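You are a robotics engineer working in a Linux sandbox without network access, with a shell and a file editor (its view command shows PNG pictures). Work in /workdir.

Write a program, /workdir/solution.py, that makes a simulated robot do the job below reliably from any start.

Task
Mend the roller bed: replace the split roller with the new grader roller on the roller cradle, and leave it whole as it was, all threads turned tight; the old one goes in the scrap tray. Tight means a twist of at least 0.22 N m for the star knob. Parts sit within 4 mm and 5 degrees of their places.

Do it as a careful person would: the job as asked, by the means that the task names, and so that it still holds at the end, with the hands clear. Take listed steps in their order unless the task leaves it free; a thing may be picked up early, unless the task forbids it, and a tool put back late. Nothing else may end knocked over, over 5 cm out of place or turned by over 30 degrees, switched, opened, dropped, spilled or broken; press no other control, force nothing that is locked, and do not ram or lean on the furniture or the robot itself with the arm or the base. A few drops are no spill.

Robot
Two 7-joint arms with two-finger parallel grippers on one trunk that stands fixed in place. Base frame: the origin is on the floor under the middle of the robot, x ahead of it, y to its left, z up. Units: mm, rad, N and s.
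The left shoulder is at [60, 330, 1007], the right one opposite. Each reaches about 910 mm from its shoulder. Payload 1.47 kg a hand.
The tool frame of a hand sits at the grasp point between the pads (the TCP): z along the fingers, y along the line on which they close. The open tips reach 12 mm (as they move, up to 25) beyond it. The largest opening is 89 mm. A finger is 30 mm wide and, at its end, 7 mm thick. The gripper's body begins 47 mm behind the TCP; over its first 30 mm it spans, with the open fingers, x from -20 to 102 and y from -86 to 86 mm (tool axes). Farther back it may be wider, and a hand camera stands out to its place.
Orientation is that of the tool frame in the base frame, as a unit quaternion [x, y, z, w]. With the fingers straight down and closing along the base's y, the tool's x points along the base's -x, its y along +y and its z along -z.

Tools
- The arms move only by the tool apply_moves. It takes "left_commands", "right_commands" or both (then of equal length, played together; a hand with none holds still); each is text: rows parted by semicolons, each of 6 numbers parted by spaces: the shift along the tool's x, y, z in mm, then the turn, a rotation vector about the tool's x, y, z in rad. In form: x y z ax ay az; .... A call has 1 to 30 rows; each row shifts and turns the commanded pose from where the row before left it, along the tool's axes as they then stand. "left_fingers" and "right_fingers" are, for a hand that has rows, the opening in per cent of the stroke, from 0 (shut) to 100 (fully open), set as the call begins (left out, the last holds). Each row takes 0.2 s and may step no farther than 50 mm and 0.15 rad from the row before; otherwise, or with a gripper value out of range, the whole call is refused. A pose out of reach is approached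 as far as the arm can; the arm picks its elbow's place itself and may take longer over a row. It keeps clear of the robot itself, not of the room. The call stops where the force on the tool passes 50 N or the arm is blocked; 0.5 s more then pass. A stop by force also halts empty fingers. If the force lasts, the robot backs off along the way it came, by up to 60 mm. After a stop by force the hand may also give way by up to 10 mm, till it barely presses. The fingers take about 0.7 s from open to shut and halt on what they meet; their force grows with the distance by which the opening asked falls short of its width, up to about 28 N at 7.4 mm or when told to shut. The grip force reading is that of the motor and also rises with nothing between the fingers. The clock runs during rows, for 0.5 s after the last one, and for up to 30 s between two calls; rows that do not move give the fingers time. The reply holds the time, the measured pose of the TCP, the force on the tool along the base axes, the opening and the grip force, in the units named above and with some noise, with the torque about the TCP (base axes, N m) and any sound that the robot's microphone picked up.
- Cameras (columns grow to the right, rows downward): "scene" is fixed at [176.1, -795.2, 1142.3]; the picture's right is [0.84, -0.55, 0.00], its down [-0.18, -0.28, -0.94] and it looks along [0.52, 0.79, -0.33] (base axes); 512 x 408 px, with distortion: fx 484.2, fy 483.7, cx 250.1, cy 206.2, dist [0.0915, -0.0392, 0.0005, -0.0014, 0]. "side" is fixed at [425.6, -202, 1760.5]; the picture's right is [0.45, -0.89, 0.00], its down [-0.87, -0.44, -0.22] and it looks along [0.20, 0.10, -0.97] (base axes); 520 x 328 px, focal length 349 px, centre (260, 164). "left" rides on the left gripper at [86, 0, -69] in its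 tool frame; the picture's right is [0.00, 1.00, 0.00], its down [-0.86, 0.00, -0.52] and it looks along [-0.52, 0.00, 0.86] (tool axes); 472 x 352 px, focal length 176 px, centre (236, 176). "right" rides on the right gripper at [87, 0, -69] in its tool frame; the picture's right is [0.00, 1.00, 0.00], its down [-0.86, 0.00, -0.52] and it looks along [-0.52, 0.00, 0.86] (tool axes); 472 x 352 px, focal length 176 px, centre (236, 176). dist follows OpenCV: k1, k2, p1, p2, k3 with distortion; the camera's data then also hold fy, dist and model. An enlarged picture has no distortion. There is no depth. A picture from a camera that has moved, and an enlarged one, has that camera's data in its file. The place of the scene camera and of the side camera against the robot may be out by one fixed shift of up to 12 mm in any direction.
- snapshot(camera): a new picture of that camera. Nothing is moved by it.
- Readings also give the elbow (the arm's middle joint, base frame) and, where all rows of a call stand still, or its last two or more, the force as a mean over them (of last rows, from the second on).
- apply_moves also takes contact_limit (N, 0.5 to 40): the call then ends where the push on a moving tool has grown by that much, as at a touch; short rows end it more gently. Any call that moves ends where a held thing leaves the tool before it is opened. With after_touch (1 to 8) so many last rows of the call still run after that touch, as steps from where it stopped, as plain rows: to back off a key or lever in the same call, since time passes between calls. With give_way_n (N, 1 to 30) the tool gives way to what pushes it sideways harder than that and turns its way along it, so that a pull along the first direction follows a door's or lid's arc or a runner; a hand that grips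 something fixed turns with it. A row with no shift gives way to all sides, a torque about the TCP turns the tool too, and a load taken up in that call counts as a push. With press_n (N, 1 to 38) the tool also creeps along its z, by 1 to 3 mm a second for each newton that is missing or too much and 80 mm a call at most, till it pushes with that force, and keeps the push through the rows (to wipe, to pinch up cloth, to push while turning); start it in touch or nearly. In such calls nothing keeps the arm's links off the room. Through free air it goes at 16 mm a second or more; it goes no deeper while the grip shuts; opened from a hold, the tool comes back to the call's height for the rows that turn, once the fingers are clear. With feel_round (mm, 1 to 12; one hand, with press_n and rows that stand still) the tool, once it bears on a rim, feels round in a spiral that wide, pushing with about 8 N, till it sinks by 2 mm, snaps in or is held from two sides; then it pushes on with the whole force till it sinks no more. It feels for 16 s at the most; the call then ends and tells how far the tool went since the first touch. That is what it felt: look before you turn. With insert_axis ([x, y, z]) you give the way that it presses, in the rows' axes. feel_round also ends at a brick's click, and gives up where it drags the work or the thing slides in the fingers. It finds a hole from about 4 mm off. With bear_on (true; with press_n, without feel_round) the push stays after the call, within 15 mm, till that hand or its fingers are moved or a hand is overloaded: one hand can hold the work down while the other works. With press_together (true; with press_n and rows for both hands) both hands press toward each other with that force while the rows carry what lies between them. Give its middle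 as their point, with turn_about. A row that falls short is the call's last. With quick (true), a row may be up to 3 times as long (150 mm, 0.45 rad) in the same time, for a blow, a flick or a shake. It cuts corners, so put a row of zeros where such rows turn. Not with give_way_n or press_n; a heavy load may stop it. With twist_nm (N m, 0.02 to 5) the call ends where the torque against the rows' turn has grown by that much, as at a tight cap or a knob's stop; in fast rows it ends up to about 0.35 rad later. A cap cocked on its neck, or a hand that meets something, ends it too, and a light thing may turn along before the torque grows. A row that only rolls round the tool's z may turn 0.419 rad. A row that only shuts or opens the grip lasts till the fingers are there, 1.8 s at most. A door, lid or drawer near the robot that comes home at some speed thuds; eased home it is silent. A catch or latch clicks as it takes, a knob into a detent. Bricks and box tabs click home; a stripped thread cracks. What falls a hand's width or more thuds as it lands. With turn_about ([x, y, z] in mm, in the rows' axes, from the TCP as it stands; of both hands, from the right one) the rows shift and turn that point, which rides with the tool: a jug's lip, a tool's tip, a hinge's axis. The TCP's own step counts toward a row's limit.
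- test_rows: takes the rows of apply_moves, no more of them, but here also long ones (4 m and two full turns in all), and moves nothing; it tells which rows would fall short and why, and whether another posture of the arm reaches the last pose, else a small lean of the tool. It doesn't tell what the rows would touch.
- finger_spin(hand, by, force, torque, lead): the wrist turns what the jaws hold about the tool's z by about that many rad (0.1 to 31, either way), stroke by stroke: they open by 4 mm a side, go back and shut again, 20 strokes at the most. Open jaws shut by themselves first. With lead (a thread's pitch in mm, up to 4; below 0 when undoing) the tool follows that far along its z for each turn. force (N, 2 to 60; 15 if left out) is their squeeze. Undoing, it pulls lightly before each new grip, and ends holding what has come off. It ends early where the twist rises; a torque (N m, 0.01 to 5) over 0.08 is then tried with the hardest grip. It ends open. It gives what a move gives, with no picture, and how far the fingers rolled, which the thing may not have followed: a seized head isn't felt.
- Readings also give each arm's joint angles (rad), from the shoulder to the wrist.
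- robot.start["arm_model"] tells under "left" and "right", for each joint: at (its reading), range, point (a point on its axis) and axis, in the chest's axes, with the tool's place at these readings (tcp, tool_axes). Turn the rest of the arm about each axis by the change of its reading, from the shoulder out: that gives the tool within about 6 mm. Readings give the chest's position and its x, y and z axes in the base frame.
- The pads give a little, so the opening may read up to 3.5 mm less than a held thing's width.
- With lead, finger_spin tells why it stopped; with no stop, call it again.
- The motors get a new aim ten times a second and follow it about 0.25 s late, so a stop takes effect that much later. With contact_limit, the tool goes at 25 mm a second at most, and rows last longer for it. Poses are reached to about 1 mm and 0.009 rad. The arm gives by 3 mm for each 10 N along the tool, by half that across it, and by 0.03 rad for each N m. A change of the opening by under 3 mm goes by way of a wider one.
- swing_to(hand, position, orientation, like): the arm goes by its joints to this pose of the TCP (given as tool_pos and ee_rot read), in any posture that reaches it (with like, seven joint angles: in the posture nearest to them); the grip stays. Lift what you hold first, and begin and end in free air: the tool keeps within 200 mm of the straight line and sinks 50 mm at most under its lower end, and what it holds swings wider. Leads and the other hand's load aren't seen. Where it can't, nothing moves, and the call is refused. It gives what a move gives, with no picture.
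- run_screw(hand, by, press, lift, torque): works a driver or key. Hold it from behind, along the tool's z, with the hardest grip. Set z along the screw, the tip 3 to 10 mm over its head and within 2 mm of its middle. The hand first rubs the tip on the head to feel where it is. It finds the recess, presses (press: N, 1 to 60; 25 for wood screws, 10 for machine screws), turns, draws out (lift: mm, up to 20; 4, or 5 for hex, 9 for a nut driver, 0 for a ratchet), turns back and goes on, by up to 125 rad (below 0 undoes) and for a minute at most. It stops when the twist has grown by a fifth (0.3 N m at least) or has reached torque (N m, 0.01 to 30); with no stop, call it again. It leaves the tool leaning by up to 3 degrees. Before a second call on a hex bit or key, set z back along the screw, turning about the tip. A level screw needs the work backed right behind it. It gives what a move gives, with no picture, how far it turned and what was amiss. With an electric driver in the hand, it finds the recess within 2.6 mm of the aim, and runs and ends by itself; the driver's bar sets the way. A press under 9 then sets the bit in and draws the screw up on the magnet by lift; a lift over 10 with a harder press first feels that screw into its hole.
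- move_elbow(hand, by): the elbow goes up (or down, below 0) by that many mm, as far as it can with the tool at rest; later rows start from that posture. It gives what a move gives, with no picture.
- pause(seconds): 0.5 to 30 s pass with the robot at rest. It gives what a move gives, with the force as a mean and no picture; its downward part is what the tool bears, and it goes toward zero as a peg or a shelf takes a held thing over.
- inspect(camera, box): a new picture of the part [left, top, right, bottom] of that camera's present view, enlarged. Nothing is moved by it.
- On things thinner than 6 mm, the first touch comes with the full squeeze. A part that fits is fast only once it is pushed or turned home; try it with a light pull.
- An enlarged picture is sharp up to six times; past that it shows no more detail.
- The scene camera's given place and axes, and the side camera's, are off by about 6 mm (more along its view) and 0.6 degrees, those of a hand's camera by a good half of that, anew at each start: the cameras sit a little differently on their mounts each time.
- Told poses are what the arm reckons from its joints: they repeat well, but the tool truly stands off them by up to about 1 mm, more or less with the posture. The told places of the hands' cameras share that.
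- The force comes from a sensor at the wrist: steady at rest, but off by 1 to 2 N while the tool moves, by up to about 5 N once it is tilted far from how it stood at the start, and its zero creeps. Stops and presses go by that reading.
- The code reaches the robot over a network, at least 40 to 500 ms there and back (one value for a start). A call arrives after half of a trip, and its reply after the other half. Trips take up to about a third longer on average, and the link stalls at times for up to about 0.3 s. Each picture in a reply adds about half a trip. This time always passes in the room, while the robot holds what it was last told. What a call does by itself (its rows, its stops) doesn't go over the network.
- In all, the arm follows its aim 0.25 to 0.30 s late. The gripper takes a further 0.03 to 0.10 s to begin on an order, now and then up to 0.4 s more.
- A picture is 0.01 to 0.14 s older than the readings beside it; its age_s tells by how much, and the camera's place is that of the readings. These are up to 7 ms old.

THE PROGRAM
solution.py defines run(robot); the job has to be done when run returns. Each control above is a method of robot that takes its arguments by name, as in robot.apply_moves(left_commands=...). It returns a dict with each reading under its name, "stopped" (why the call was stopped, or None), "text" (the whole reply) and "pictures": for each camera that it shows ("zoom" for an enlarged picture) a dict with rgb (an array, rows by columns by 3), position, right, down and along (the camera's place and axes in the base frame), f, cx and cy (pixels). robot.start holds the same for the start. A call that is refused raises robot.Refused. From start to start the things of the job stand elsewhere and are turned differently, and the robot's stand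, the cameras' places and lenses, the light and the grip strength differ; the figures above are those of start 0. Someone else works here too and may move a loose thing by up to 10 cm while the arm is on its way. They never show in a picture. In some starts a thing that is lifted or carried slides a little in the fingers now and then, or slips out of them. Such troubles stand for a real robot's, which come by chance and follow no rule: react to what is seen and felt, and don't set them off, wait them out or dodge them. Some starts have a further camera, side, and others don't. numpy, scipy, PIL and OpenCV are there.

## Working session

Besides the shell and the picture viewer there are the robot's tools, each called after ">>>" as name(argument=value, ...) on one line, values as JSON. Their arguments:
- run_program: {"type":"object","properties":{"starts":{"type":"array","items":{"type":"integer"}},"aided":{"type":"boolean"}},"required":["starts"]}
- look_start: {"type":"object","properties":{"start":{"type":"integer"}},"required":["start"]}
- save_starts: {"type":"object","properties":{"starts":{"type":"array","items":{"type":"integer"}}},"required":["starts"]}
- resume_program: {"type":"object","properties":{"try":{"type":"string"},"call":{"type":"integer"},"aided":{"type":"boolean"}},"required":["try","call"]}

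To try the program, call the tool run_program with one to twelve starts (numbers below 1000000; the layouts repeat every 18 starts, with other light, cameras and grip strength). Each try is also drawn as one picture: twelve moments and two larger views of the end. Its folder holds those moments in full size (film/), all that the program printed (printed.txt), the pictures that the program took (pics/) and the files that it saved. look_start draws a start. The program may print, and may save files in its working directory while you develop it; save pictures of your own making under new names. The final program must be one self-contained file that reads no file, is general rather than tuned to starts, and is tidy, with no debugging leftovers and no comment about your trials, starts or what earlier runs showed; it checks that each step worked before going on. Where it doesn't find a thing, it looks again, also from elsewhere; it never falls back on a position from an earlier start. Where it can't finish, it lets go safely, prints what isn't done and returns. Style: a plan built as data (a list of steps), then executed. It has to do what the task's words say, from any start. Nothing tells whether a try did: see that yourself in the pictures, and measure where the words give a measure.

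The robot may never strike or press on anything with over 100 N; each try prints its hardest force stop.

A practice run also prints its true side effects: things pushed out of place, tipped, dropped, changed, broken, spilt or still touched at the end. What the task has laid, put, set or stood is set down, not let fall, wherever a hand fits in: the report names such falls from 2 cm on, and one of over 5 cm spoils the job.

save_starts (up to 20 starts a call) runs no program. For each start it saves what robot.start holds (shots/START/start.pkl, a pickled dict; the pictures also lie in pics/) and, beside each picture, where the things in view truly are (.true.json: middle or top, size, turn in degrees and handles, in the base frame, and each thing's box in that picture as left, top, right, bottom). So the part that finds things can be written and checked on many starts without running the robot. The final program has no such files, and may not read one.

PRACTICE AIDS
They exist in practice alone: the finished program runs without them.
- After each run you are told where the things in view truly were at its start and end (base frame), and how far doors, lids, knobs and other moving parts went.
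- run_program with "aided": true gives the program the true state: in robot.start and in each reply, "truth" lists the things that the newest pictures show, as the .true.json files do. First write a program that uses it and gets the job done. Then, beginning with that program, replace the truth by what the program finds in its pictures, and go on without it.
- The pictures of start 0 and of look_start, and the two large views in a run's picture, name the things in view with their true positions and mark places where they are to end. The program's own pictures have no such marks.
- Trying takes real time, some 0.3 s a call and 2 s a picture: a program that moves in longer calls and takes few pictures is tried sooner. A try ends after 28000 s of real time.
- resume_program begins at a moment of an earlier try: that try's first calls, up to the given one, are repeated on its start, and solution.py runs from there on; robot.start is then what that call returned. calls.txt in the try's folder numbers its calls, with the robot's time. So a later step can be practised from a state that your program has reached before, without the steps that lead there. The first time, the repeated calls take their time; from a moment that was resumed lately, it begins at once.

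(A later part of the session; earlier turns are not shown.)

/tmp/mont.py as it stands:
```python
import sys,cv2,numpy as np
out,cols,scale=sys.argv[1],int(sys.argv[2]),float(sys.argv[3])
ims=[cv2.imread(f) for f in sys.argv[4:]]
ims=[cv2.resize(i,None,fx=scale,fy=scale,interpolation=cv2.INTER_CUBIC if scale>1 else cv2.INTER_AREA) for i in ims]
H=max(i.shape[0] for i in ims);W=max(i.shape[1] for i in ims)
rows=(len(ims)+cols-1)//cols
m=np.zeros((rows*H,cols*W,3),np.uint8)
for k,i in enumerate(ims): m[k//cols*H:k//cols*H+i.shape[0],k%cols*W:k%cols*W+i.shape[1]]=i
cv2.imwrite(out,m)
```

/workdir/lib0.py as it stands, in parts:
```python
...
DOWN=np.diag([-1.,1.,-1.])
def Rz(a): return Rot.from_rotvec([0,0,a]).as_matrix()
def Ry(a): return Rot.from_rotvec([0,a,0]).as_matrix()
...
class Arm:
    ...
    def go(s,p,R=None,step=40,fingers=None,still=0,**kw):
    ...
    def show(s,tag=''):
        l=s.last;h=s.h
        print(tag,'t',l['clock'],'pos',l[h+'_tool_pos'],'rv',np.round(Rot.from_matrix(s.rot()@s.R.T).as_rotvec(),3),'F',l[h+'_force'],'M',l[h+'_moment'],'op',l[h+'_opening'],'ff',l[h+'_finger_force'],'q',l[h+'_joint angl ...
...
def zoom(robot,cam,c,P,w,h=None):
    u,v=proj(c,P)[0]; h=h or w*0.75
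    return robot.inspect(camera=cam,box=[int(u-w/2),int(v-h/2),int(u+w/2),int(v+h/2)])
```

>>> resume_program(try="003_start0", call=12, aided=true)

```text
start 0: the program ran to its end; ended at 217 s after 10 calls; force stops 0; side effects: grader knob is still touched; picture: runs/004_start0/film.png
truly, at the start (base frame, mm): grader roller middle [670.0, 40.0, 785.0], turned -90.0 degrees; grader roller middle [670.0, -20.0, 785.0], turned -90.0 degrees; grader roller middle [736.0, 220.0, 785.0], turned -90.0 degrees; grader roller middle [670.0, -140.0, 785.0], turned -90.0 degrees; keeper bar middle [592.0, -50.0, 800.0], turned -90.0 degrees; keeper bar middle [748.0, -50.0, 800.0], turned -90.0 degrees; star knob middle [592.0, -50.0, 822.0], turned -90.0 degrees; star knob middle [748.0, -50.0, 822.0], turned -90.0 degrees; split roller middle [670.0, -80.0, 785.0], turned -90.0 degrees; scrap tray top [670.0, -390.0, 744.0], turned -90.0 degrees; scrap tray middle [670.0, -390.0, 760.0], turned -90.0 degrees
truly, at the end (base frame, mm): grader roller middle [670.0, 40.0, 785.0], turned -90.0 degrees; grader roller middle [670.0, -20.0, 785.0], turned -90.0 degrees; grader roller middle [736.0, 220.0, 785.0], turned -90.0 degrees; grader roller middle [670.0, -140.0, 785.0], turned -90.0 degrees; keeper bar middle [592.0, -50.0, 800.0], turned -90.0 degrees; keeper bar middle [748.0, -50.0, 800.0], turned -90.0 degrees; star knob middle [592.0, -50.0, 865.0], turned -90.0 degrees; star knob middle [748.0, -50.0, 822.0], turned -90.0 degrees; split roller middle [670.0, -80.0, 785.0], turned -90.0 degrees; scrap tray top [670.0, -390.0, 744.0], turned -90.0 degrees; roller cradle middle [735.0, 260.0, 765.0], turned -90.0 degrees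; scrap tray middle [670.0, -390.0, 760.0], turned -90.0 degrees; leaflet middle [966.0, -109.0, 873.0], turned -80.0 degrees
{'stopped': None, 'clock': 182.1, 'right_tool_pos': [592.0, -50.4, 847.7], 'right_ee_rot': [0.004, 1.0, 0.007, 0.003], 'right_force': [0.0, 0.6, -0.2], 'right_mean force': [-0.04, 0.61, -0.2], 'right_moment': [-0.1, 0.0, -0.01], 'right_opening': 52.4, 'right_finger_force': 0.1, 'right_joint angles': [0.021, 0.63, 0.572, 1.627, -0.382, 0.986, -2.417], 'right_elbow': [266.8, -296.9, 1218.0], 'fingers rolled': -6.283, 'strokes': 3}
: [[1.0, 0.0, 0.0], [0.0, 1.0, 0.0], [0.0, 0.0, 1.0]]
fingers rolled: -6.283
strokes: 3
[('star knob', [592.0, -50.0, 829.0], -90.0, 0), ('star knob', [748.0, -50.0, 822.0], -90.0, 0)]
{'stopped': 'it has come off its thread and is still held', 'clock': 213.6, 'right_tool_pos': [591.7, -50.5, 854.4], 'right_ee_rot': [0.003, 1.0, 0.005, -0.002], 'right_force': [-0.3, 0.7, -0.4], 'right_moment': [-0.11, -0.04, 0.0], 'right_opening': 36.0, 'right_finger_force': 27.5, 'right_joint angles': [0.002, 0.637, 0.606, 1.604, -0.393, 1.026, -2.414], 'right_elbow': [269.0, -300.1, 1217.0], 'fingers rolled': -6.283, 'strokes': 3}
: [[1.0, 0.0, 0.0], [0.0, 1.0, 0.0], [0.0, 0.0, 1.0]]
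fingers rolled: -6.283
strokes: 3
stopped: it has come off its thread and is still held
[('star knob', [592.0, -50.0, 835.0], -90.0, 1), ('star knob', [748.0, -50.0, 822.0], -90.0, 0)]
 t 215.4 pos [591.4, -50.9, 884.6] rv [0. 0. 0.] F [-0.1, 0.5, -0.5] M [-0.1, -0.01, -0.01] op 36.0 ff 27.6 q [-0.007, 0.599, 0.623, 1.574, -0.367, 1.091, -2.429] stopped None
[('star knob', [592.0, -50.0, 865.0], -90.0, 1), ('star knob', [748.0, -50.0, 822.0], -90.0, 0)]
```

```bash
cd /workdir; ls -la --time-style=full-iso runs/004_start0/ runs/004_start0/pics; cat runs/004_start0/calls.txt; python3 /tmp/mont.py view/a.png 3 1 $(ls runs/004_start0/pics/*.png | tail -3)
```

```text
runs/004_start0/:
total 1380
drwxr-xr-x 4 agent agent    4096 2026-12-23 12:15:05.168517131 +0000 .
drwxr-xr-x 5 agent agent    4096 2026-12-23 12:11:21.548507700 +0000 ..
-rw-r--r-- 1 agent agent     444 1970-01-01 00:00:00.000000000 +0000 calls.txt
drwxr-xr-x 2 agent agent    4096 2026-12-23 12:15:05.156517131 +0000 film
-rw-r--r-- 1 agent agent 1382075 1970-01-01 00:00:00.000000000 +0000 film.png
drwxr-xr-x 2 agent agent    4096 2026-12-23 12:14:45.730598849 +0000 pics
-rw-r--r-- 1 agent agent    1569 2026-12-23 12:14:41.820516147 +0000 printed.txt
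-rw-r--r-- 1 agent agent    3119 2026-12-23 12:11:21.559391614 +0000 solution.py

runs/004_start0/pics:
total 1912
drwxr-xr-x 2 agent agent   4096 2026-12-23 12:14:45.730598849 +0000 .
drwxr-xr-x 4 agent agent   4096 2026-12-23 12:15:05.168517131 +0000 ..
-rw-r--r-- 1 agent agent    194 1970-01-01 00:00:00.000000000 +0000 018_right.json
-rw-r--r-- 1 agent agent 257462 1970-01-01 00:00:00.000000000 +0000 018_right.png
-rw-r--r-- 1 agent agent    192 1970-01-01 00:00:00.000000000 +0000 022_right.json
-rw-r--r-- 1 agent agent 256169 1970-01-01 00:00:00.000000000 +0000 022_right.png
-rw-r--r-- 1 agent agent    194 1970-01-01 00:00:00.000000000 +0000 025_right.json
-rw-r--r-- 1 agent agent 253696 1970-01-01 00:00:00.000000000 +0000 025_right.png
-rw-r--r-- 1 agent agent    274 1970-01-01 00:00:00.000000000 +0000 027_scene.json
-rw-r--r-- 1 agent agent 371107 1970-01-01 00:00:00.000000000 +0000 027_scene.png
-rw-r--r-- 1 agent agent    196 1970-01-01 00:00:00.000000000 +0000 028_zoom.json
-rw-r--r-- 1 agent agent 298367 1970-01-01 00:00:00.000000000 +0000 028_zoom.png
-rw-r--r-- 1 agent agent    194 1970-01-01 00:00:00.000000000 +0000 029_right.json
-rw-r--r-- 1 agent agent 257673 1970-01-01 00:00:00.000000000 +0000 029_right.png
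-rw-r--r-- 1 agent agent    194 1970-01-01 00:00:00.000000000 +0000 030_zoom.json
-rw-r--r-- 1 agent agent 217699 1970-01-01 00:00:00.000000000 +0000 030_zoom.png
1 2.1 s apply_moves
2 3.7 s apply_moves
3 3.9 s snapshot
4 6.2 s apply_moves
5 53.2 s finger_spin
6 53.5 s snapshot
7 79.2 s finger_spin
8 79.5 s snapshot
9 113.2 s finger_spin
10 113.5 s snapshot
11 147.3 s finger_spin
12 147.6 s snapshot
13 148.9 s pause
14 182.1 s finger_spin
15 182.3 s snapshot
16 213.6 s finger_spin
17 213.9 s snapshot
18 215.4 s apply_moves
19 215.6 s snapshot
20 215.9 s inspect
21 216.3 s snapshot
22 216.7 s inspect
```

View /workdir/view/a.png

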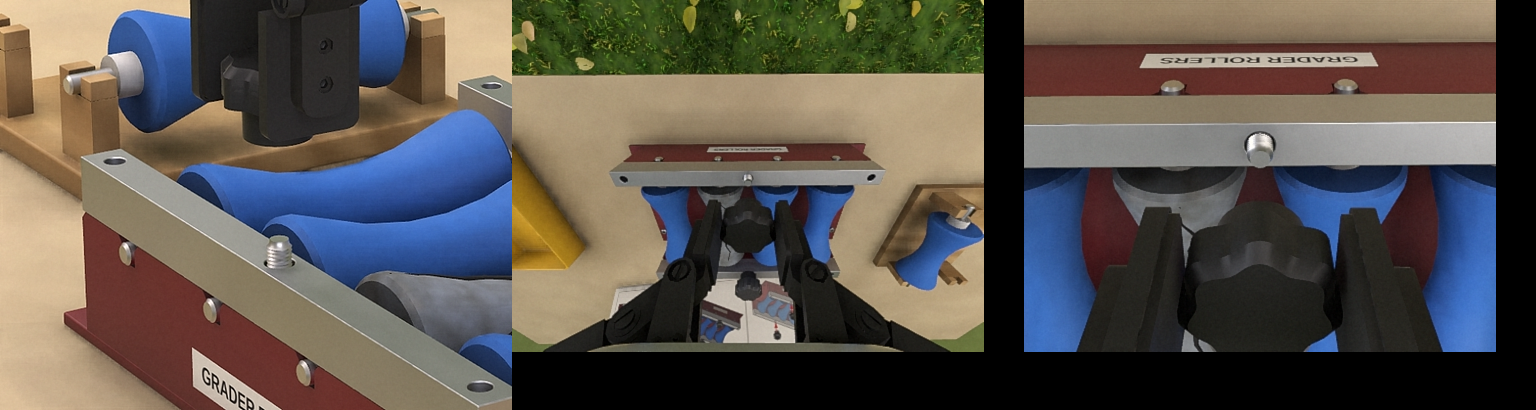

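```bash
cd /workdir; cat > kin.py <<'E'
import numpy as np,pickle
from scipy.spatial.transform import Rotation as Rot
from scipy.optimize import least_squares
from lib0 import *
S=pickle.load(open('shots/0/start.pkl','rb'))
def fk(h,q,pts=False):
    m=S['arm_model'][h];R=np.eye(3);t=np.zeros(3);P=[]
    for a,p,ax,qq in zip(m['at'],m['point'],m['axis'],q):
        p=np.array(p);ax=np.array(ax)/np.linalg.norm(ax)
        P.append(R@p+t+[0,0,1007])
        Rj=Rot.from_rotvec(ax*(qq-a)).as_matrix()
        t=t+R@(p-Rj@p);R=R@Rj
    out=(R@np.array(m['tcp'])+t+[0,0,1007],R@np.array(m['tool_axes']).T)
    return out+(P,) if pts else out
if __name__=='__main__':
    print(fk('right',[0.789, 0.916, -0.806, 0.88, 0.609, 1.534, -2.943]))
    for q4 in np.arange(-0.05,1.2,0.1):
        q=list(S['arm_model']['right']['at']);q[3]=q4
        P=fk('right',q,True)[2];print(round(q4,2),np.linalg.norm(P[4]-P[0]))
    p,R,P=fk('right',S['arm_model']['right']['at'],True);print(R.T@(P[4]-p))
E
python3 kin.py
```

```text
(array([670.12374903, -49.65072864, 961.28797947]), array([[-9.99998649e-01, -1.97727841e-04,  1.66191461e-03],
       [-1.98511750e-04,  1.00000001e+00, -4.47415426e-04],
       [-1.66194587e-03, -4.47774660e-04, -9.99998604e-01]]))
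-0.05 632.5324832439405
0.05 638.9307479479297
0.15 643.7435639592361
0.25 646.9586442948431
0.35 648.5677851978633
0.45 648.5668819526286
0.55 646.9559368629734
0.65 643.739059247744
0.75 638.9244574536182
0.85 632.5244230313627
0.95 624.5553073788462
1.05 615.0374913351072
1.15 603.9953484306159
[  58.06056  -49.11871 -246.82549]
```

```bash
cd /workdir; cat > /tmp/reach.py <<'E'
import numpy as np,sys
sys.path.insert(0,'/workdir')
from lib0 import *
def stretch(p,z,sh=np.array([60,330,1007.])):
    c=np.array(p)-246.8*z-sh; a=c@z; r=np.linalg.norm(c-a*z)
    return np.hypot(a,r-76)
for name,(x,y) in dict(y0=(748,0),y50=(748,50),y100=(748,100),y150=(748,150),s7=(798,150)).items():
    u=np.array([x-60,y-330,0.]);u/=np.linalg.norm(u)
    print(name)
    for al in (0,10,15,20,25,30,35,40):
        a=np.radians(al)
        print('  knob lean',al,[int(stretch([x,y,839],np.sin(a)*Rz(np.radians(b))@u+[0,0,-np.cos(a)])) for b in (0,30,45,60,75,90)], ' bar', [int(stretch([x,y,820],Ry(-np.radians(t))@np.array([0,-np.sin(a),-np.cos(a)]))) for t in (0,2,4,6)])
    for al in (45,50,60):
        a=np.radians(al)
        print('  bar lean',al, [int(stretch([x,y,815],Ry(-np.radians(t))@np.array([0,-np.sin(a),-np.cos(a)]))) for t in (0,2,4,6)])
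E
python3 /tmp/reach.py
```

```text
y0
  knob lean 0 [691, 691, 691, 691, 691, 691]  bar [689, 681, 673, 666]
  knob lean 10 [648, 654, 661, 670, 680, 692]  bar [671, 663, 656, 648]
  knob lean 15 [627, 636, 646, 660, 676, 693]  bar [663, 655, 648, 640]
  knob lean 20 [608, 619, 633, 651, 672, 694]  bar [656, 648, 641, 634]
  knob lean 25 [590, 604, 621, 643, 669, 696]  bar [649, 642, 635, 628]
  knob lean 30 [573, 589, 609, 635, 666, 699]  bar [643, 636, 629, 623]
  knob lean 35 [559, 577, 599, 628, 663, 701]  bar [638, 631, 625, 619]
  knob lean 40 [546, 565, 590, 623, 662, 704]  bar [634, 628, 622, 616]
  bar lean 45 [630, 625, 619, 614]
  bar lean 50 [628, 623, 618, 613]
  bar lean 60 [626, 622, 618, 615]
y50
  knob lean 0 [671, 671, 671, 671, 671, 671]  bar [669, 661, 653, 645]
  knob lean 10 [628, 634, 641, 650, 660, 672]  bar [653, 645, 637, 630]
  knob lean 15 [607, 616, 626, 640, 656, 673]  bar [646, 639, 631, 623]
  knob lean 20 [588, 599, 613, 631, 652, 674]  bar [640, 633, 625, 618]
  knob lean 25 [570, 584, 600, 623, 649, 676]  bar [635, 627, 620, 613]
  knob lean 30 [553, 569, 589, 615, 646, 679]  bar [630, 623, 616, 609]
  knob lean 35 [539, 556, 579, 608, 644, 681]  bar [626, 619, 613, 606]
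  knob lean 40 [526, 545, 570, 603, 642, 684]  bar [623, 616, 610, 604]
  bar lean 45 [620, 615, 609, 604]
  bar lean 50 [619, 614, 609, 604]
  bar lean 60 [619, 615, 611, 607]
y100
  knob lean 0 [654, 654, 654, 654, 654, 654]  bar [652, 643, 635, 627]
  knob lean 10 [610, 616, 623, 632, 643, 655]  bar [639, 631, 622, 614]
  knob lean 15 [590, 599, 609, 623, 639, 656]  bar [633, 625, 617, 609]
  knob lean 20 [570, 582, 596, 614, 635, 657]  bar [628, 620, 613, 605]
  knob lean 25 [552, 566, 583, 605, 631, 659]  bar [624, 616, 609, 601]
  knob lean 30 [536, 552, 572, 598, 629, 662]  bar [620, 613, 606, 599]
  knob lean 35 [521, 539, 561, 591, 627, 664]  bar [617, 611, 604, 597]
  knob lean 40 [509, 528, 552, 586, 625, 667]  bar [615, 609, 603, 596]
  bar lean 45 [614, 608, 603, 597]
  bar lean 50 [614, 608, 603, 598]
  bar lean 60 [615, 611, 607, 603]
y150
  knob lean 0 [640, 640, 640, 640, 640, 640]  bar [637, 629, 621, 612]
  knob lean 10 [596, 602, 609, 618, 629, 640]  bar [627, 619, 611, 602]
  knob lean 15 [576, 584, 595, 609, 625, 642]  bar [623, 615, 607, 599]
  knob lean 20 [556, 568, 582, 600, 621, 643]  bar [620, 612, 604, 596]
  knob lean 25 [538, 552, 569, 591, 617, 645]  bar [617, 609, 601, 594]
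  knob lean 30 [521, 538, 558, 584, 615, 648]  bar [614, 607, 600, 592]
  knob lean 35 [507, 525, 547, 577, 613, 650]  bar [613, 606, 599, 592]
  knob lean 40 [495, 514, 538, 572, 611, 654]  bar [612, 605, 599, 593]
  bar lean 45 [612, 606, 600, 594]
  bar lean 50 [612, 607, 602, 596]
  bar lean 60 [616, 611, 607, 603]
s7
  knob lean 0 [688, 688, 688, 688, 688, 688]  bar [686, 677, 669, 660]
  knob lean 10 [644, 650, 657, 666, 677, 689]  bar [676, 668, 660, 651]
  knob lean 15 [624, 633, 643, 657, 673, 690]  bar [672, 664, 656, 648]
  knob lean 20 [604, 616, 630, 648, 669, 691]  bar [669, 661, 653, 645]
  knob lean 25 [586, 600, 617, 639, 665, 693]  bar [666, 659, 651, 643]
  knob lean 30 [570, 586, 606, 632, 662, 695]  bar [664, 657, 649, 642]
  knob lean 35 [555, 573, 595, 625, 660, 698]  bar [663, 656, 649, 642]
  knob lean 40 [543, 562, 586, 619, 659, 701]  bar [662, 655, 649, 642]
  bar lean 45 [662, 656, 650, 644]
  bar lean 50 [662, 657, 651, 646]
  bar lean 60 [665, 661, 657, 653]
```

```bash
cd /workdir; cat > main.py <<'E'
def tr(r,names=('star knob','keeper bar')):
    return [(t['name'],t.get('centre'),t['yaw'],t.get('tilt')) for t in r.get('truth',[]) if t['name'] in names]
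def look(robot,cam,*zs):
    r=robot.snapshot(camera=cam);print(tr(r));c=r['pictures'][cam]
    for P,w in zs: zoom(robot,cam,c,P,w)
def run(robot):
    r=robot.pause(seconds=0.5); robot.start.update(r)
    R=Arm(robot,'right')
    R.go([640,-240,885],Rz(-np.pi/2)@DOWN);R.show()
    R.go([640,-240,780]);R.show()
    R.go([640,-240,765],contact_limit=4,step=3);R.show('down')
    R.go(R.p,fingers=60,still=3);R.show()
    R.go([640,-240,870]);
    look(robot,'right',([640,-240,755],100))
    # reach test
    r=robot.test_rows(right_commands=';'.join(['0 -10 0 0 0 0']*0+['0 10 0 0 0 0']*20)); print(r['text'])
    R.go([592,-50,870],fingers=26);R.show()
    R.go([592,-50,823],step=10,contact_limit=8);R.show()
    look(robot,'right',([592,-50,805],120))
    look(robot,'scene',([592,-50,815],85))
    R.go(R.p,fingers=0,still=3);R.show('shut')
    for i in range(4):
        R.go(R.p+[0,0,5],step=2.5,contact_limit=15);R.show('up')
    R.go(R.p+[0,0,20],step=10);R.show('up')
    look(robot,'scene',([592,-50,805],130),([592,-160,795],85))
    look(robot,'right',([592,50,815],120))
    R.go([530,-50,863]);R.show()
    R.go([530,-50,780]);R.show()
    R.go([530,-50,765],contact_limit=4,step=3);R.show('down')
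    R.go(R.p,fingers=40,still=3);R.show()
    R.go([530,-50,900])
    R.go([520,-50,900],Rz(-np.pi)@DOWN,fingers=100);R.show()
    look(robot,'right',([592,-50,790],200),([592,-150,790],100),([592,-80,790],80),([530,-50,760],100))
    R.go([560,-50,900],Rz(-np.pi)@DOWN@Ry(0.5));R.show()
    look(robot,'right',([592,-50,790],200),([592,-150,790],100))
E
cat lib0.py main.py > solution.py
```

```text
(no output)
```

>>> resume_program(try="004_start0", call=18, aided=true)

```text
start 0: the program crashed; ended at 244 s after 26 calls; force stops 0; side effects: grader keeper is still touched; picture: runs/005_start0/film.png
truly, at the start (base frame, mm): grader roller middle [670.0, 40.0, 785.0], turned -90.0 degrees; grader roller middle [670.0, -20.0, 785.0], turned -90.0 degrees; grader roller middle [736.0, 220.0, 785.0], turned -90.0 degrees; grader roller middle [670.0, -140.0, 785.0], turned -90.0 degrees; keeper bar middle [592.0, -50.0, 800.0], turned -90.0 degrees; keeper bar middle [748.0, -50.0, 800.0], turned -90.0 degrees; star knob middle [592.0, -50.0, 822.0], turned -90.0 degrees; star knob middle [748.0, -50.0, 822.0], turned -90.0 degrees; split roller middle [670.0, -80.0, 785.0], turned -90.0 degrees; scrap tray top [670.0, -390.0, 744.0], turned -90.0 degrees; scrap tray middle [670.0, -390.0, 760.0], turned -90.0 degrees
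truly, at the end (base frame, mm): grader roller middle [670.0, 40.0, 785.0], turned -90.0 degrees; grader roller middle [670.0, -19.0, 785.0], turned -90.0 degrees; grader roller middle [736.0, 220.0, 785.0], turned -90.0 degrees; grader roller middle [670.0, -140.0, 785.0], turned -90.0 degrees; keeper bar middle [592.0, -50.0, 840.0], turned -90.0 degrees; keeper bar middle [748.0, -50.0, 800.0], turned -90.0 degrees; star knob middle [641.0, -240.0, 752.0], turned -179.0 degrees; star knob middle [748.0, -50.0, 822.0], turned -90.0 degrees; split roller middle [670.0, -79.0, 785.0], turned -90.0 degrees; scrap tray top [670.0, -390.0, 744.0], turned -90.0 degrees; roller cradle middle [735.0, 260.0, 765.0], turned -90.0 degrees; scrap tray middle [670.0, -390.0, 760.0], turned -90.0 degrees; leaflet middle [966.0, -109.0, 873.0], turned -80.0 degrees
748.0, -50.0, 822.0], -90.0, 0)]
shut t 236.3 pos [592.7, -49.3, 822.8] rv [-0.003  0.    -0.007] F [-0.9, 0.0, 0.9] M [-0.26, 0.04, -0.06] op 16.1 ff 28.0 q [0.208, 0.628, 0.34, 1.628, -0.248, 0.929, -0.934] stopped None
up t 237.5 pos [592.6, -49.2, 826.8] rv [-0.004  0.001 -0.007] F [-0.6, 0.4, -2.0] M [-0.07, -0.08, 0.0] op 16.1 ff 27.8 q [0.209, 0.623, 0.342, 1.623, -0.246, 0.939, -0.934] stopped None
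up t 238.7 pos [592.8, -49.3, 832.1] rv [-0.004  0.001 -0.007] F [-0.3, 0.5, -2.2] M [-0.09, -0.04, -0.01] op 16.1 ff 27.9 q [0.208, 0.614, 0.344, 1.621, -0.243, 0.949, -0.935] stopped None
up t 239.8 pos [592.5, -49.4, 837.4] rv [-0.006 -0.    -0.007] F [-0.3, 0.6, -2.2] M [-0.11, -0.05, 0.0] op 16.1 ff 28.3 q [0.206, 0.606, 0.346, 1.62, -0.239, 0.96, -0.937] stopped None
up t 241.0 pos [592.7, -49.4, 842.4] rv [-0.004  0.001 -0.007] F [-0.7, 0.6, -2.0] M [-0.11, -0.11, 0.0] op 16.1 ff 27.5 q [0.204, 0.6, 0.347, 1.613, -0.237, 0.972, -0.939] stopped None
up t 242.2 pos [592.7, -49.5, 862.8] rv [-0.004  0.001 -0.007] F [-0.5, 0.6, -2.0] M [-0.09, -0.08, 0.01] op 16.1 ff 28.2 q [0.201, 0.574, 0.354, 1.593, -0.225, 1.018, -0.948] stopped None
[('keeper bar', [592.0, -50.0, 840.0], -90.0, 0), ('keeper bar', [748.0, -50.0, 800.0], -90.0, 0), ('star knob', [641.0, -240.0, 752.0], -179.0, 0), ('star knob', [748.0, -50.0, 822.0], -90.0, 0)]
[('keeper bar', [592.0, -50.0, 840.0], -90.0, 0), ('keeper bar', [748.0, -50.0, 800.0], -90.0, 0), ('star knob', [641.0, -240.0, 752.0], -179.0, 0), ('star knob', [748.0, -50.0, 822.0], -90.0, 0)]
Traceback (most recent call last):
  File "solution.py", line 66, in run
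    look(robot,'right',([592,50,815],120))
    ~~~~^^^^^^^^^^^^^^^^^^^^^^^^^^^^^^^^^^
  File "solution.py", line 45, in look
    for P,w in zs: zoom(robot,cam,c,P,w)
                   ~~~~^^^^^^^^^^^^^^^^^
  File "solution.py", line 40, in zoom
    return robot.inspect(camera=cam,box=[int(u-w/2),int(v-h/2),int(u+w/2),int(v+h/2)])
           ~~~~~~~~~~~~~^^^^^^^^^^^^^^^^^^^^^^^^^^^^^^^^^^^^^^^^^^^^^^^^^^^^^^^^^^^^^^
Refused: -5 is not a number from 0 to 352
```

```bash
cd /workdir; head -20 runs/005_start0/printed.txt | cut -c1-900; tail -30 runs/005_start0/calls.txt; ls runs/005_start0/pics/*.png; python3 /tmp/mont.py view/a.png 3 1 $(ls runs/005_start0/pics/*.png | tail -10 | grep -v scene)
```

```text
 t 219.8 pos [640.4, -239.9, 885.3] rv [ 0.004 -0.001  0.006] F [-0.4, 0.2, -0.1] M [-0.05, -0.05, -0.01] op 36.0 ff 28.1 q [-0.098, 0.483, 0.302, 1.653, -0.159, 1.026, -1.321] stopped None
 t 221.2 pos [640.9, -240.2, 780.7] rv [ 0.004 -0.001  0.007] F [0.0, 0.9, -0.3] M [-0.15, 0.0, 0.01] op 36.0 ff 27.3 q [-0.077, 0.642, 0.265, 1.726, -0.216, 0.799, -1.286] stopped None
STOP stopped in row 5 (right hand): the force on the tool changed by as much as was asked; the commanded pose now lies on the row's line, as far along as the tool got
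down t 222.8 pos [641.1, -239.7, 772.4] rv [0. 0. 0.] F [-0.2, 0.7, 0.4] M [-0.11, -0.05, 0.0] op 36.0 ff 27.9 q [-0.073, 0.66, 0.262, 1.724, -0.222, 0.785, -1.283] stopped stopped in row 5 (right hand): the force on the tool changed by as much as was asked; the commanded pose now lies on the row's line, as far along as the tool got
 t 224.6 pos [641.1, -239.7, 772.4] rv [0. 0. 0.] F [-0.3, 0.5, 0.1] M [-0.1, -0.04, 0.0] op 53.3 ff 0.0 q [-0.073, 0.66, 0.262, 1.724, -0.222, 0.785, -1.283] stopped None
[('keeper bar', [592.0, -50.0, 800.0], -90.0, 0), ('keeper bar', [748.0, -50.0, 800.0], -90.0, 0), ('star knob', [641.0, -240.0, 752.0], -179.0, 0), ('star knob', [748.0, -50.0, 822.0], -90.0, 0)]
right hand would fall short: row 14, 15, 16, 17, 18, 19, 20 (row 14: the arm is stretched; short by 9.0 mm and 0.0 rad; no clear posture reaches the last pose from here; it does with the tool turned by [0.0, -0.524, 0.0] rad about the base axes)
 t 229.5 pos [592.4, -50.4, 869.5] rv [-0.006 -0.    -0.007] F [-0.5, 0.5, 0.1] M [-0.09, -0.08, 0.0] op 23.2 ff 0.1 q [0.199, 0.562, 0.358, 1.59, -0.222, 1.03, -0.951] stopped None
 t 233.0 pos [593.2, -49.7, 822.6] rv [-0.006 -0.    -0.007] F [-0.6, 0.2, 0.0] M [-0.09, 0.0, -0.01] op 23.2 ff 0.0 q [0.209, 0.63, 0.339, 1.625, -0.25, 0.93, -0.934] stopped None
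[('keeper bar', [592.0, -50.0, 800.0], -90.0, 0), ('keeper bar', [748.0, -50.0, 800.0], -90.0, 0), ('star knob', [641.0, -240.0, 752.0], -179.0, 0), ('star knob', [748.0, -50.0, 822.0], -90.0, 0)]
[('keeper bar', [592.0, -50.0, 800.0], -90.0, 0), ('keeper bar', [748.0, -50.0, 800.0], -90.0, 0), ('star knob', [641.0, -240.0, 752.0], -179.0, 0), ('star knob', [748.0, -50.0, 822.0], -90.0, 0)]
shut t 236.3 pos [592.7, -49.3, 822.8] rv [-0.003  0.    -0.007] F [-0.9, 0.0, 0.9] M [-0.26, 0.04, -0.06] op 16.1 ff 28.0 q [0.208, 0.628, 0.34, 1.628, -0.248, 0.929, -0.934] stopped None
up t 237.5 pos [592.6, -49.2, 826.8] rv [-0.004  0.001 -0.007] F [-0.6, 0.4, -2.0] M [-0.07, -0.08, 0.0] op 16.1 ff 27.8 q [0.209, 0.623, 0.342, 1.623, -0.246, 0.939, -0.934] stopped None
up t 238.7 pos [592.8, -49.3, 832.1] rv [-0.004  0.001 -0.007] F [-0.3, 0.5, -2.2] M [-0.09, -0.04, -0.01] op 16.1 ff 27.9 q [0.208, 0.614, 0.344, 1.621, -0.243, 0.949, -0.935] stopped None
up t 239.8 pos [592.5, -49.4, 837.4] rv [-0.006 -0.    -0.007] F [-0.3, 0.6, -2.2] M [-0.11, -0.05, 0.0] op 16.1 ff 28.3 q [0.206, 0.606, 0.346, 1.62, -0.239, 0.96, -0.937] stopped None
up t 241.0 pos [592.7, -49.4, 842.4] rv [-0.004  0.001 -0.007] F [-0.7, 0.6, -2.0] M [-0.11, -0.11, 0.0] op 16.1 ff 27.5 q [0.204, 0.6, 0.347, 1.613, -0.237, 0.972, -0.939] stopped None
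up t 242.2 pos [592.7, -49.5, 862.8] rv [-0.004  0.001 -0.007] F [-0.5, 0.6, -2.0] M [-0.09, -0.08, 0.01] op 16.1 ff 28.2 q [0.201, 0.574, 0.354, 1.593, -0.225, 1.018, -0.948] stopped None
[('keeper bar', [592.0, -50.0, 840.0], -90.0, 0), ('keeper bar', [748.0, -50.0, 800.0], -90.0, 0), ('star knob', [641.0, -240.0, 752.0], -179.0, 0), ('star knob', [748.0, -50.0, 822.0], -90.0, 0)]
[('keeper bar', [592.0, -50.0, 840.0], -90.0, 0), ('keeper bar', [748.0, -50.0, 800.0], -90.0, 0), ('star knob', [641.0, -240.0, 752.0], -179.0, 0), ('star knob', [748.0, -50.0, 822.0], -90.0, 0)]
Traceback (most recent call last):
14 182.1 s finger_spin
15 182.3 s snapshot
16 213.6 s finger_spin
17 213.9 s snapshot
18 215.4 s apply_moves
19 216.6 s pause
20 219.8 s apply_moves
21 221.2 s apply_moves
22 222.8 s apply_moves
23 224.6 s apply_moves
24 226.0 s apply_moves
25 226.2 s snapshot
26 226.6 s inspect
27 227.0 s test_rows
28 229.5 s apply_moves
29 233.0 s apply_moves
30 233.3 s snapshot
31 233.6 s inspect
32 234.0 s snapshot
33 234.4 s inspect
34 236.3 s apply_moves
35 237.5 s apply_moves
36 238.7 s apply_moves
37 239.8 s apply_moves
38 241.0 s apply_moves
39 242.2 s apply_moves
40 242.4 s snapshot
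41 242.8 s inspect
42 243.2 s inspect
43 243.6 s snapshot
runs/005_start0/pics/036_right.png
runs/005_start0/pics/037_zoom.png
runs/005_start0/pics/041_right.png
runs/005_start0/pics/042_zoom.png
runs/005_start0/pics/043_scene.png
runs/005_start0/pics/044_zoom.png
runs/005_start0/pics/051_scene.png
runs/005_start0/pics/052_zoom.png
runs/005_start0/pics/053_zoom.png
runs/005_start0/pics/054_right.png
```

View /workdir/view/a.png

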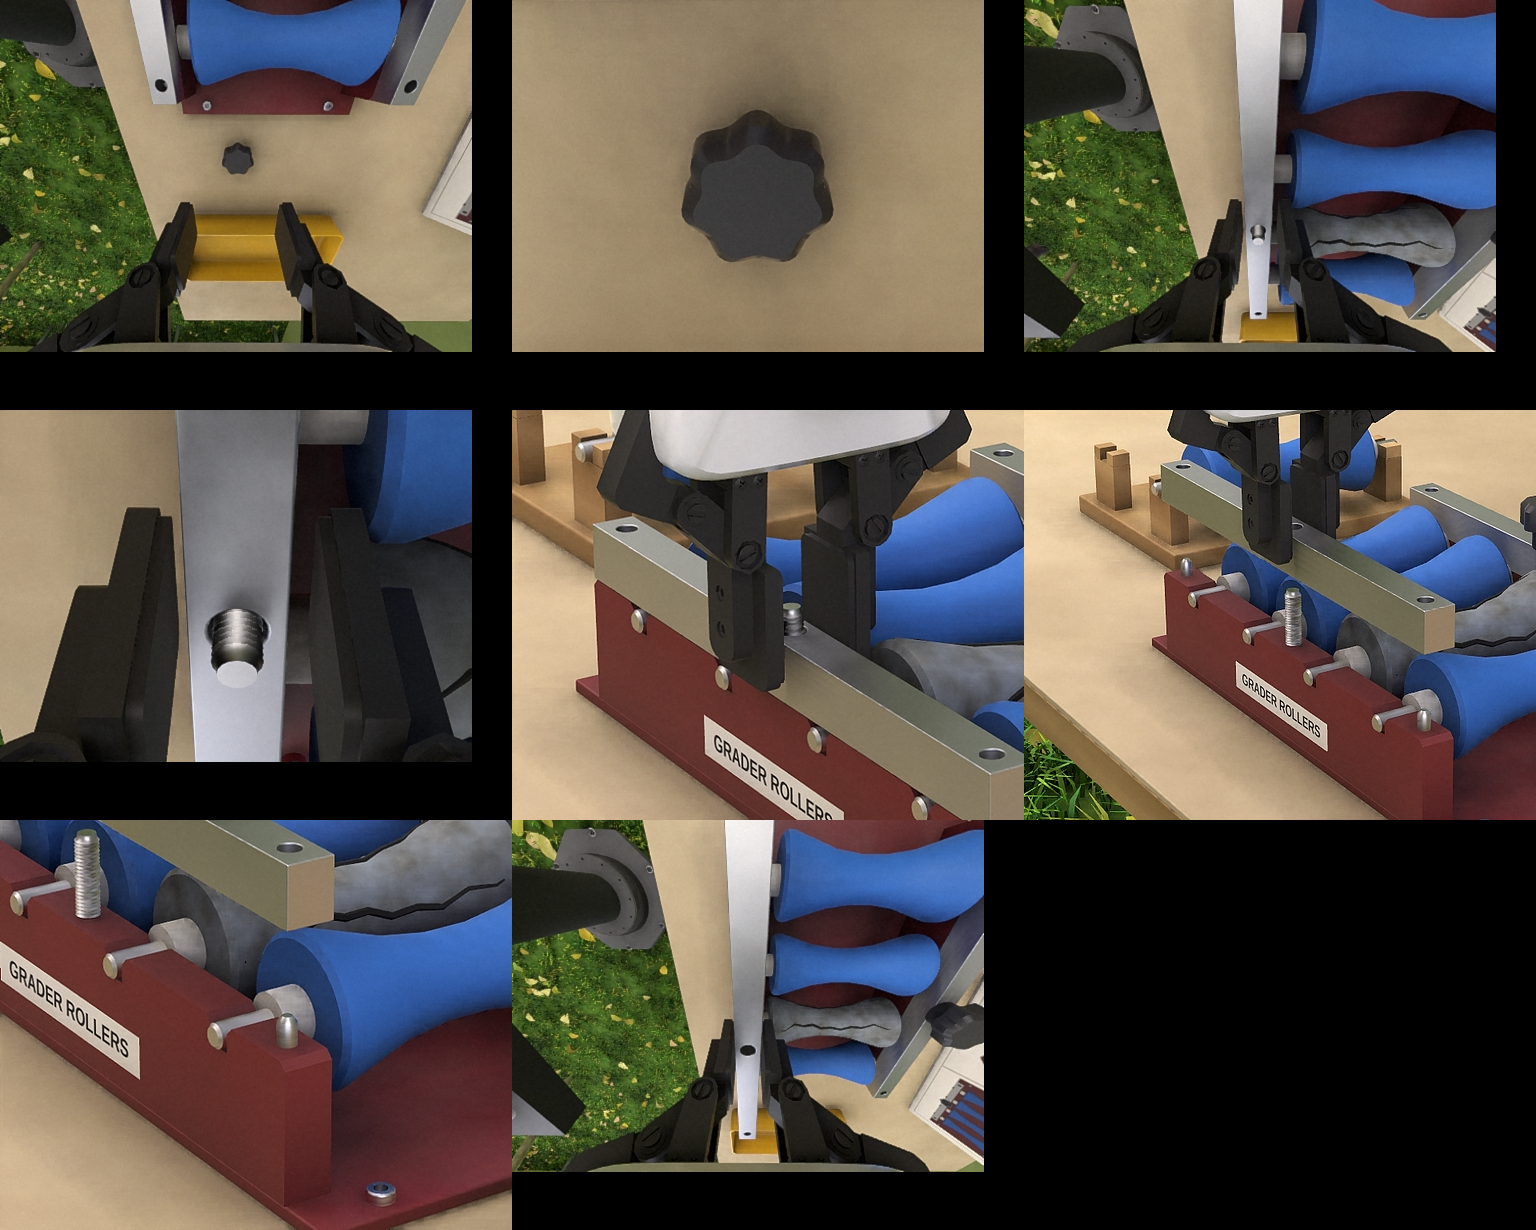

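```bash
cd /workdir; cat > vis0.py <<'E'
import numpy as np,cv2,json,pickle
def load(path):
    c=json.load(open(path.replace('.png','.json')))
    c={k:(np.array(v) if isinstance(v,list) else v) for k,v in c.items()}
    c['rgb']=cv2.imread(path)[...,::-1].copy();return c
def proj(c,P):
    d=np.asarray(P,float)-c['position']; z=d@c['along']
    x=(d@c['right'])/z;y=(d@c['down'])/z
    if 'dist' in c:
        k1,k2,p1,p2,k3=c['dist'];r2=np.minimum(x*x+y*y,1.5);g=1+k1*r2+k2*r2**2+k3*r2**3
        x,y=x*g+2*p1*x*y+p2*(r2+2*x*x),y*g+p1*(r2+2*y*y)+2*p2*x*y
    uv=np.stack([c['cx']+c['f']*x,c['cy']+c.get('fy',c['f'])*y],-1);uv[z<=0]=-1e4
    return uv
def ortho(c,x0,x1,y0,y1,z,res):
    X,Y=np.meshgrid(np.arange(x1,x0,-res),np.arange(y1,y0,-res),indexing='ij')
    uv=proj(c,np.stack([X,Y,np.full_like(X,z,dtype=float)],-1)).astype(np.float32)
    return cv2.remap(c['rgb'],uv[...,0],uv[...,1],cv2.INTER_LINEAR)
def hit(c,u,v,z):
    d=c['along']+c['right']*(u-c['cx'])/c['f']+c['down']*(v-c['cy'])/c['f']
    return c['position']+d*(z-c['position'][2])/d[2]
E
cat > /tmp/o.py <<'E'
import sys;sys.path.insert(0,'/workdir')
from vis0 import *
Y0=[-50,50,50,50,50,-50,50,150,100,50,150,100,50,100,0,0,100,50]
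for cam in('side','scene'):
  ims=[]
  for s in range(18):
    c=load(f'shots/{s}/pics/000_{cam}.png');x0=720 if s==7 else 670
    o=ortho(c,x0-250,x0+450,Y0[s]-650,Y0[s]+650,740,2.6)
    for x in range(-200,450,100): cv2.line(o,(0,int((450-x)/2.6)),(12,int((450-x)/2.6)),(255,0,0),1)
    cv2.putText(o,str(s),(20,20),0,0.7,(255,255,255),2);ims.append(o)
  cv2.imwrite(f'view/o_{cam}.png',np.vstack([np.hstack(ims[i:i+3]) for i in range(0,18,3)])[...,::-1])
E
python3 /tmp/o.py
```

```text
(no output)
```

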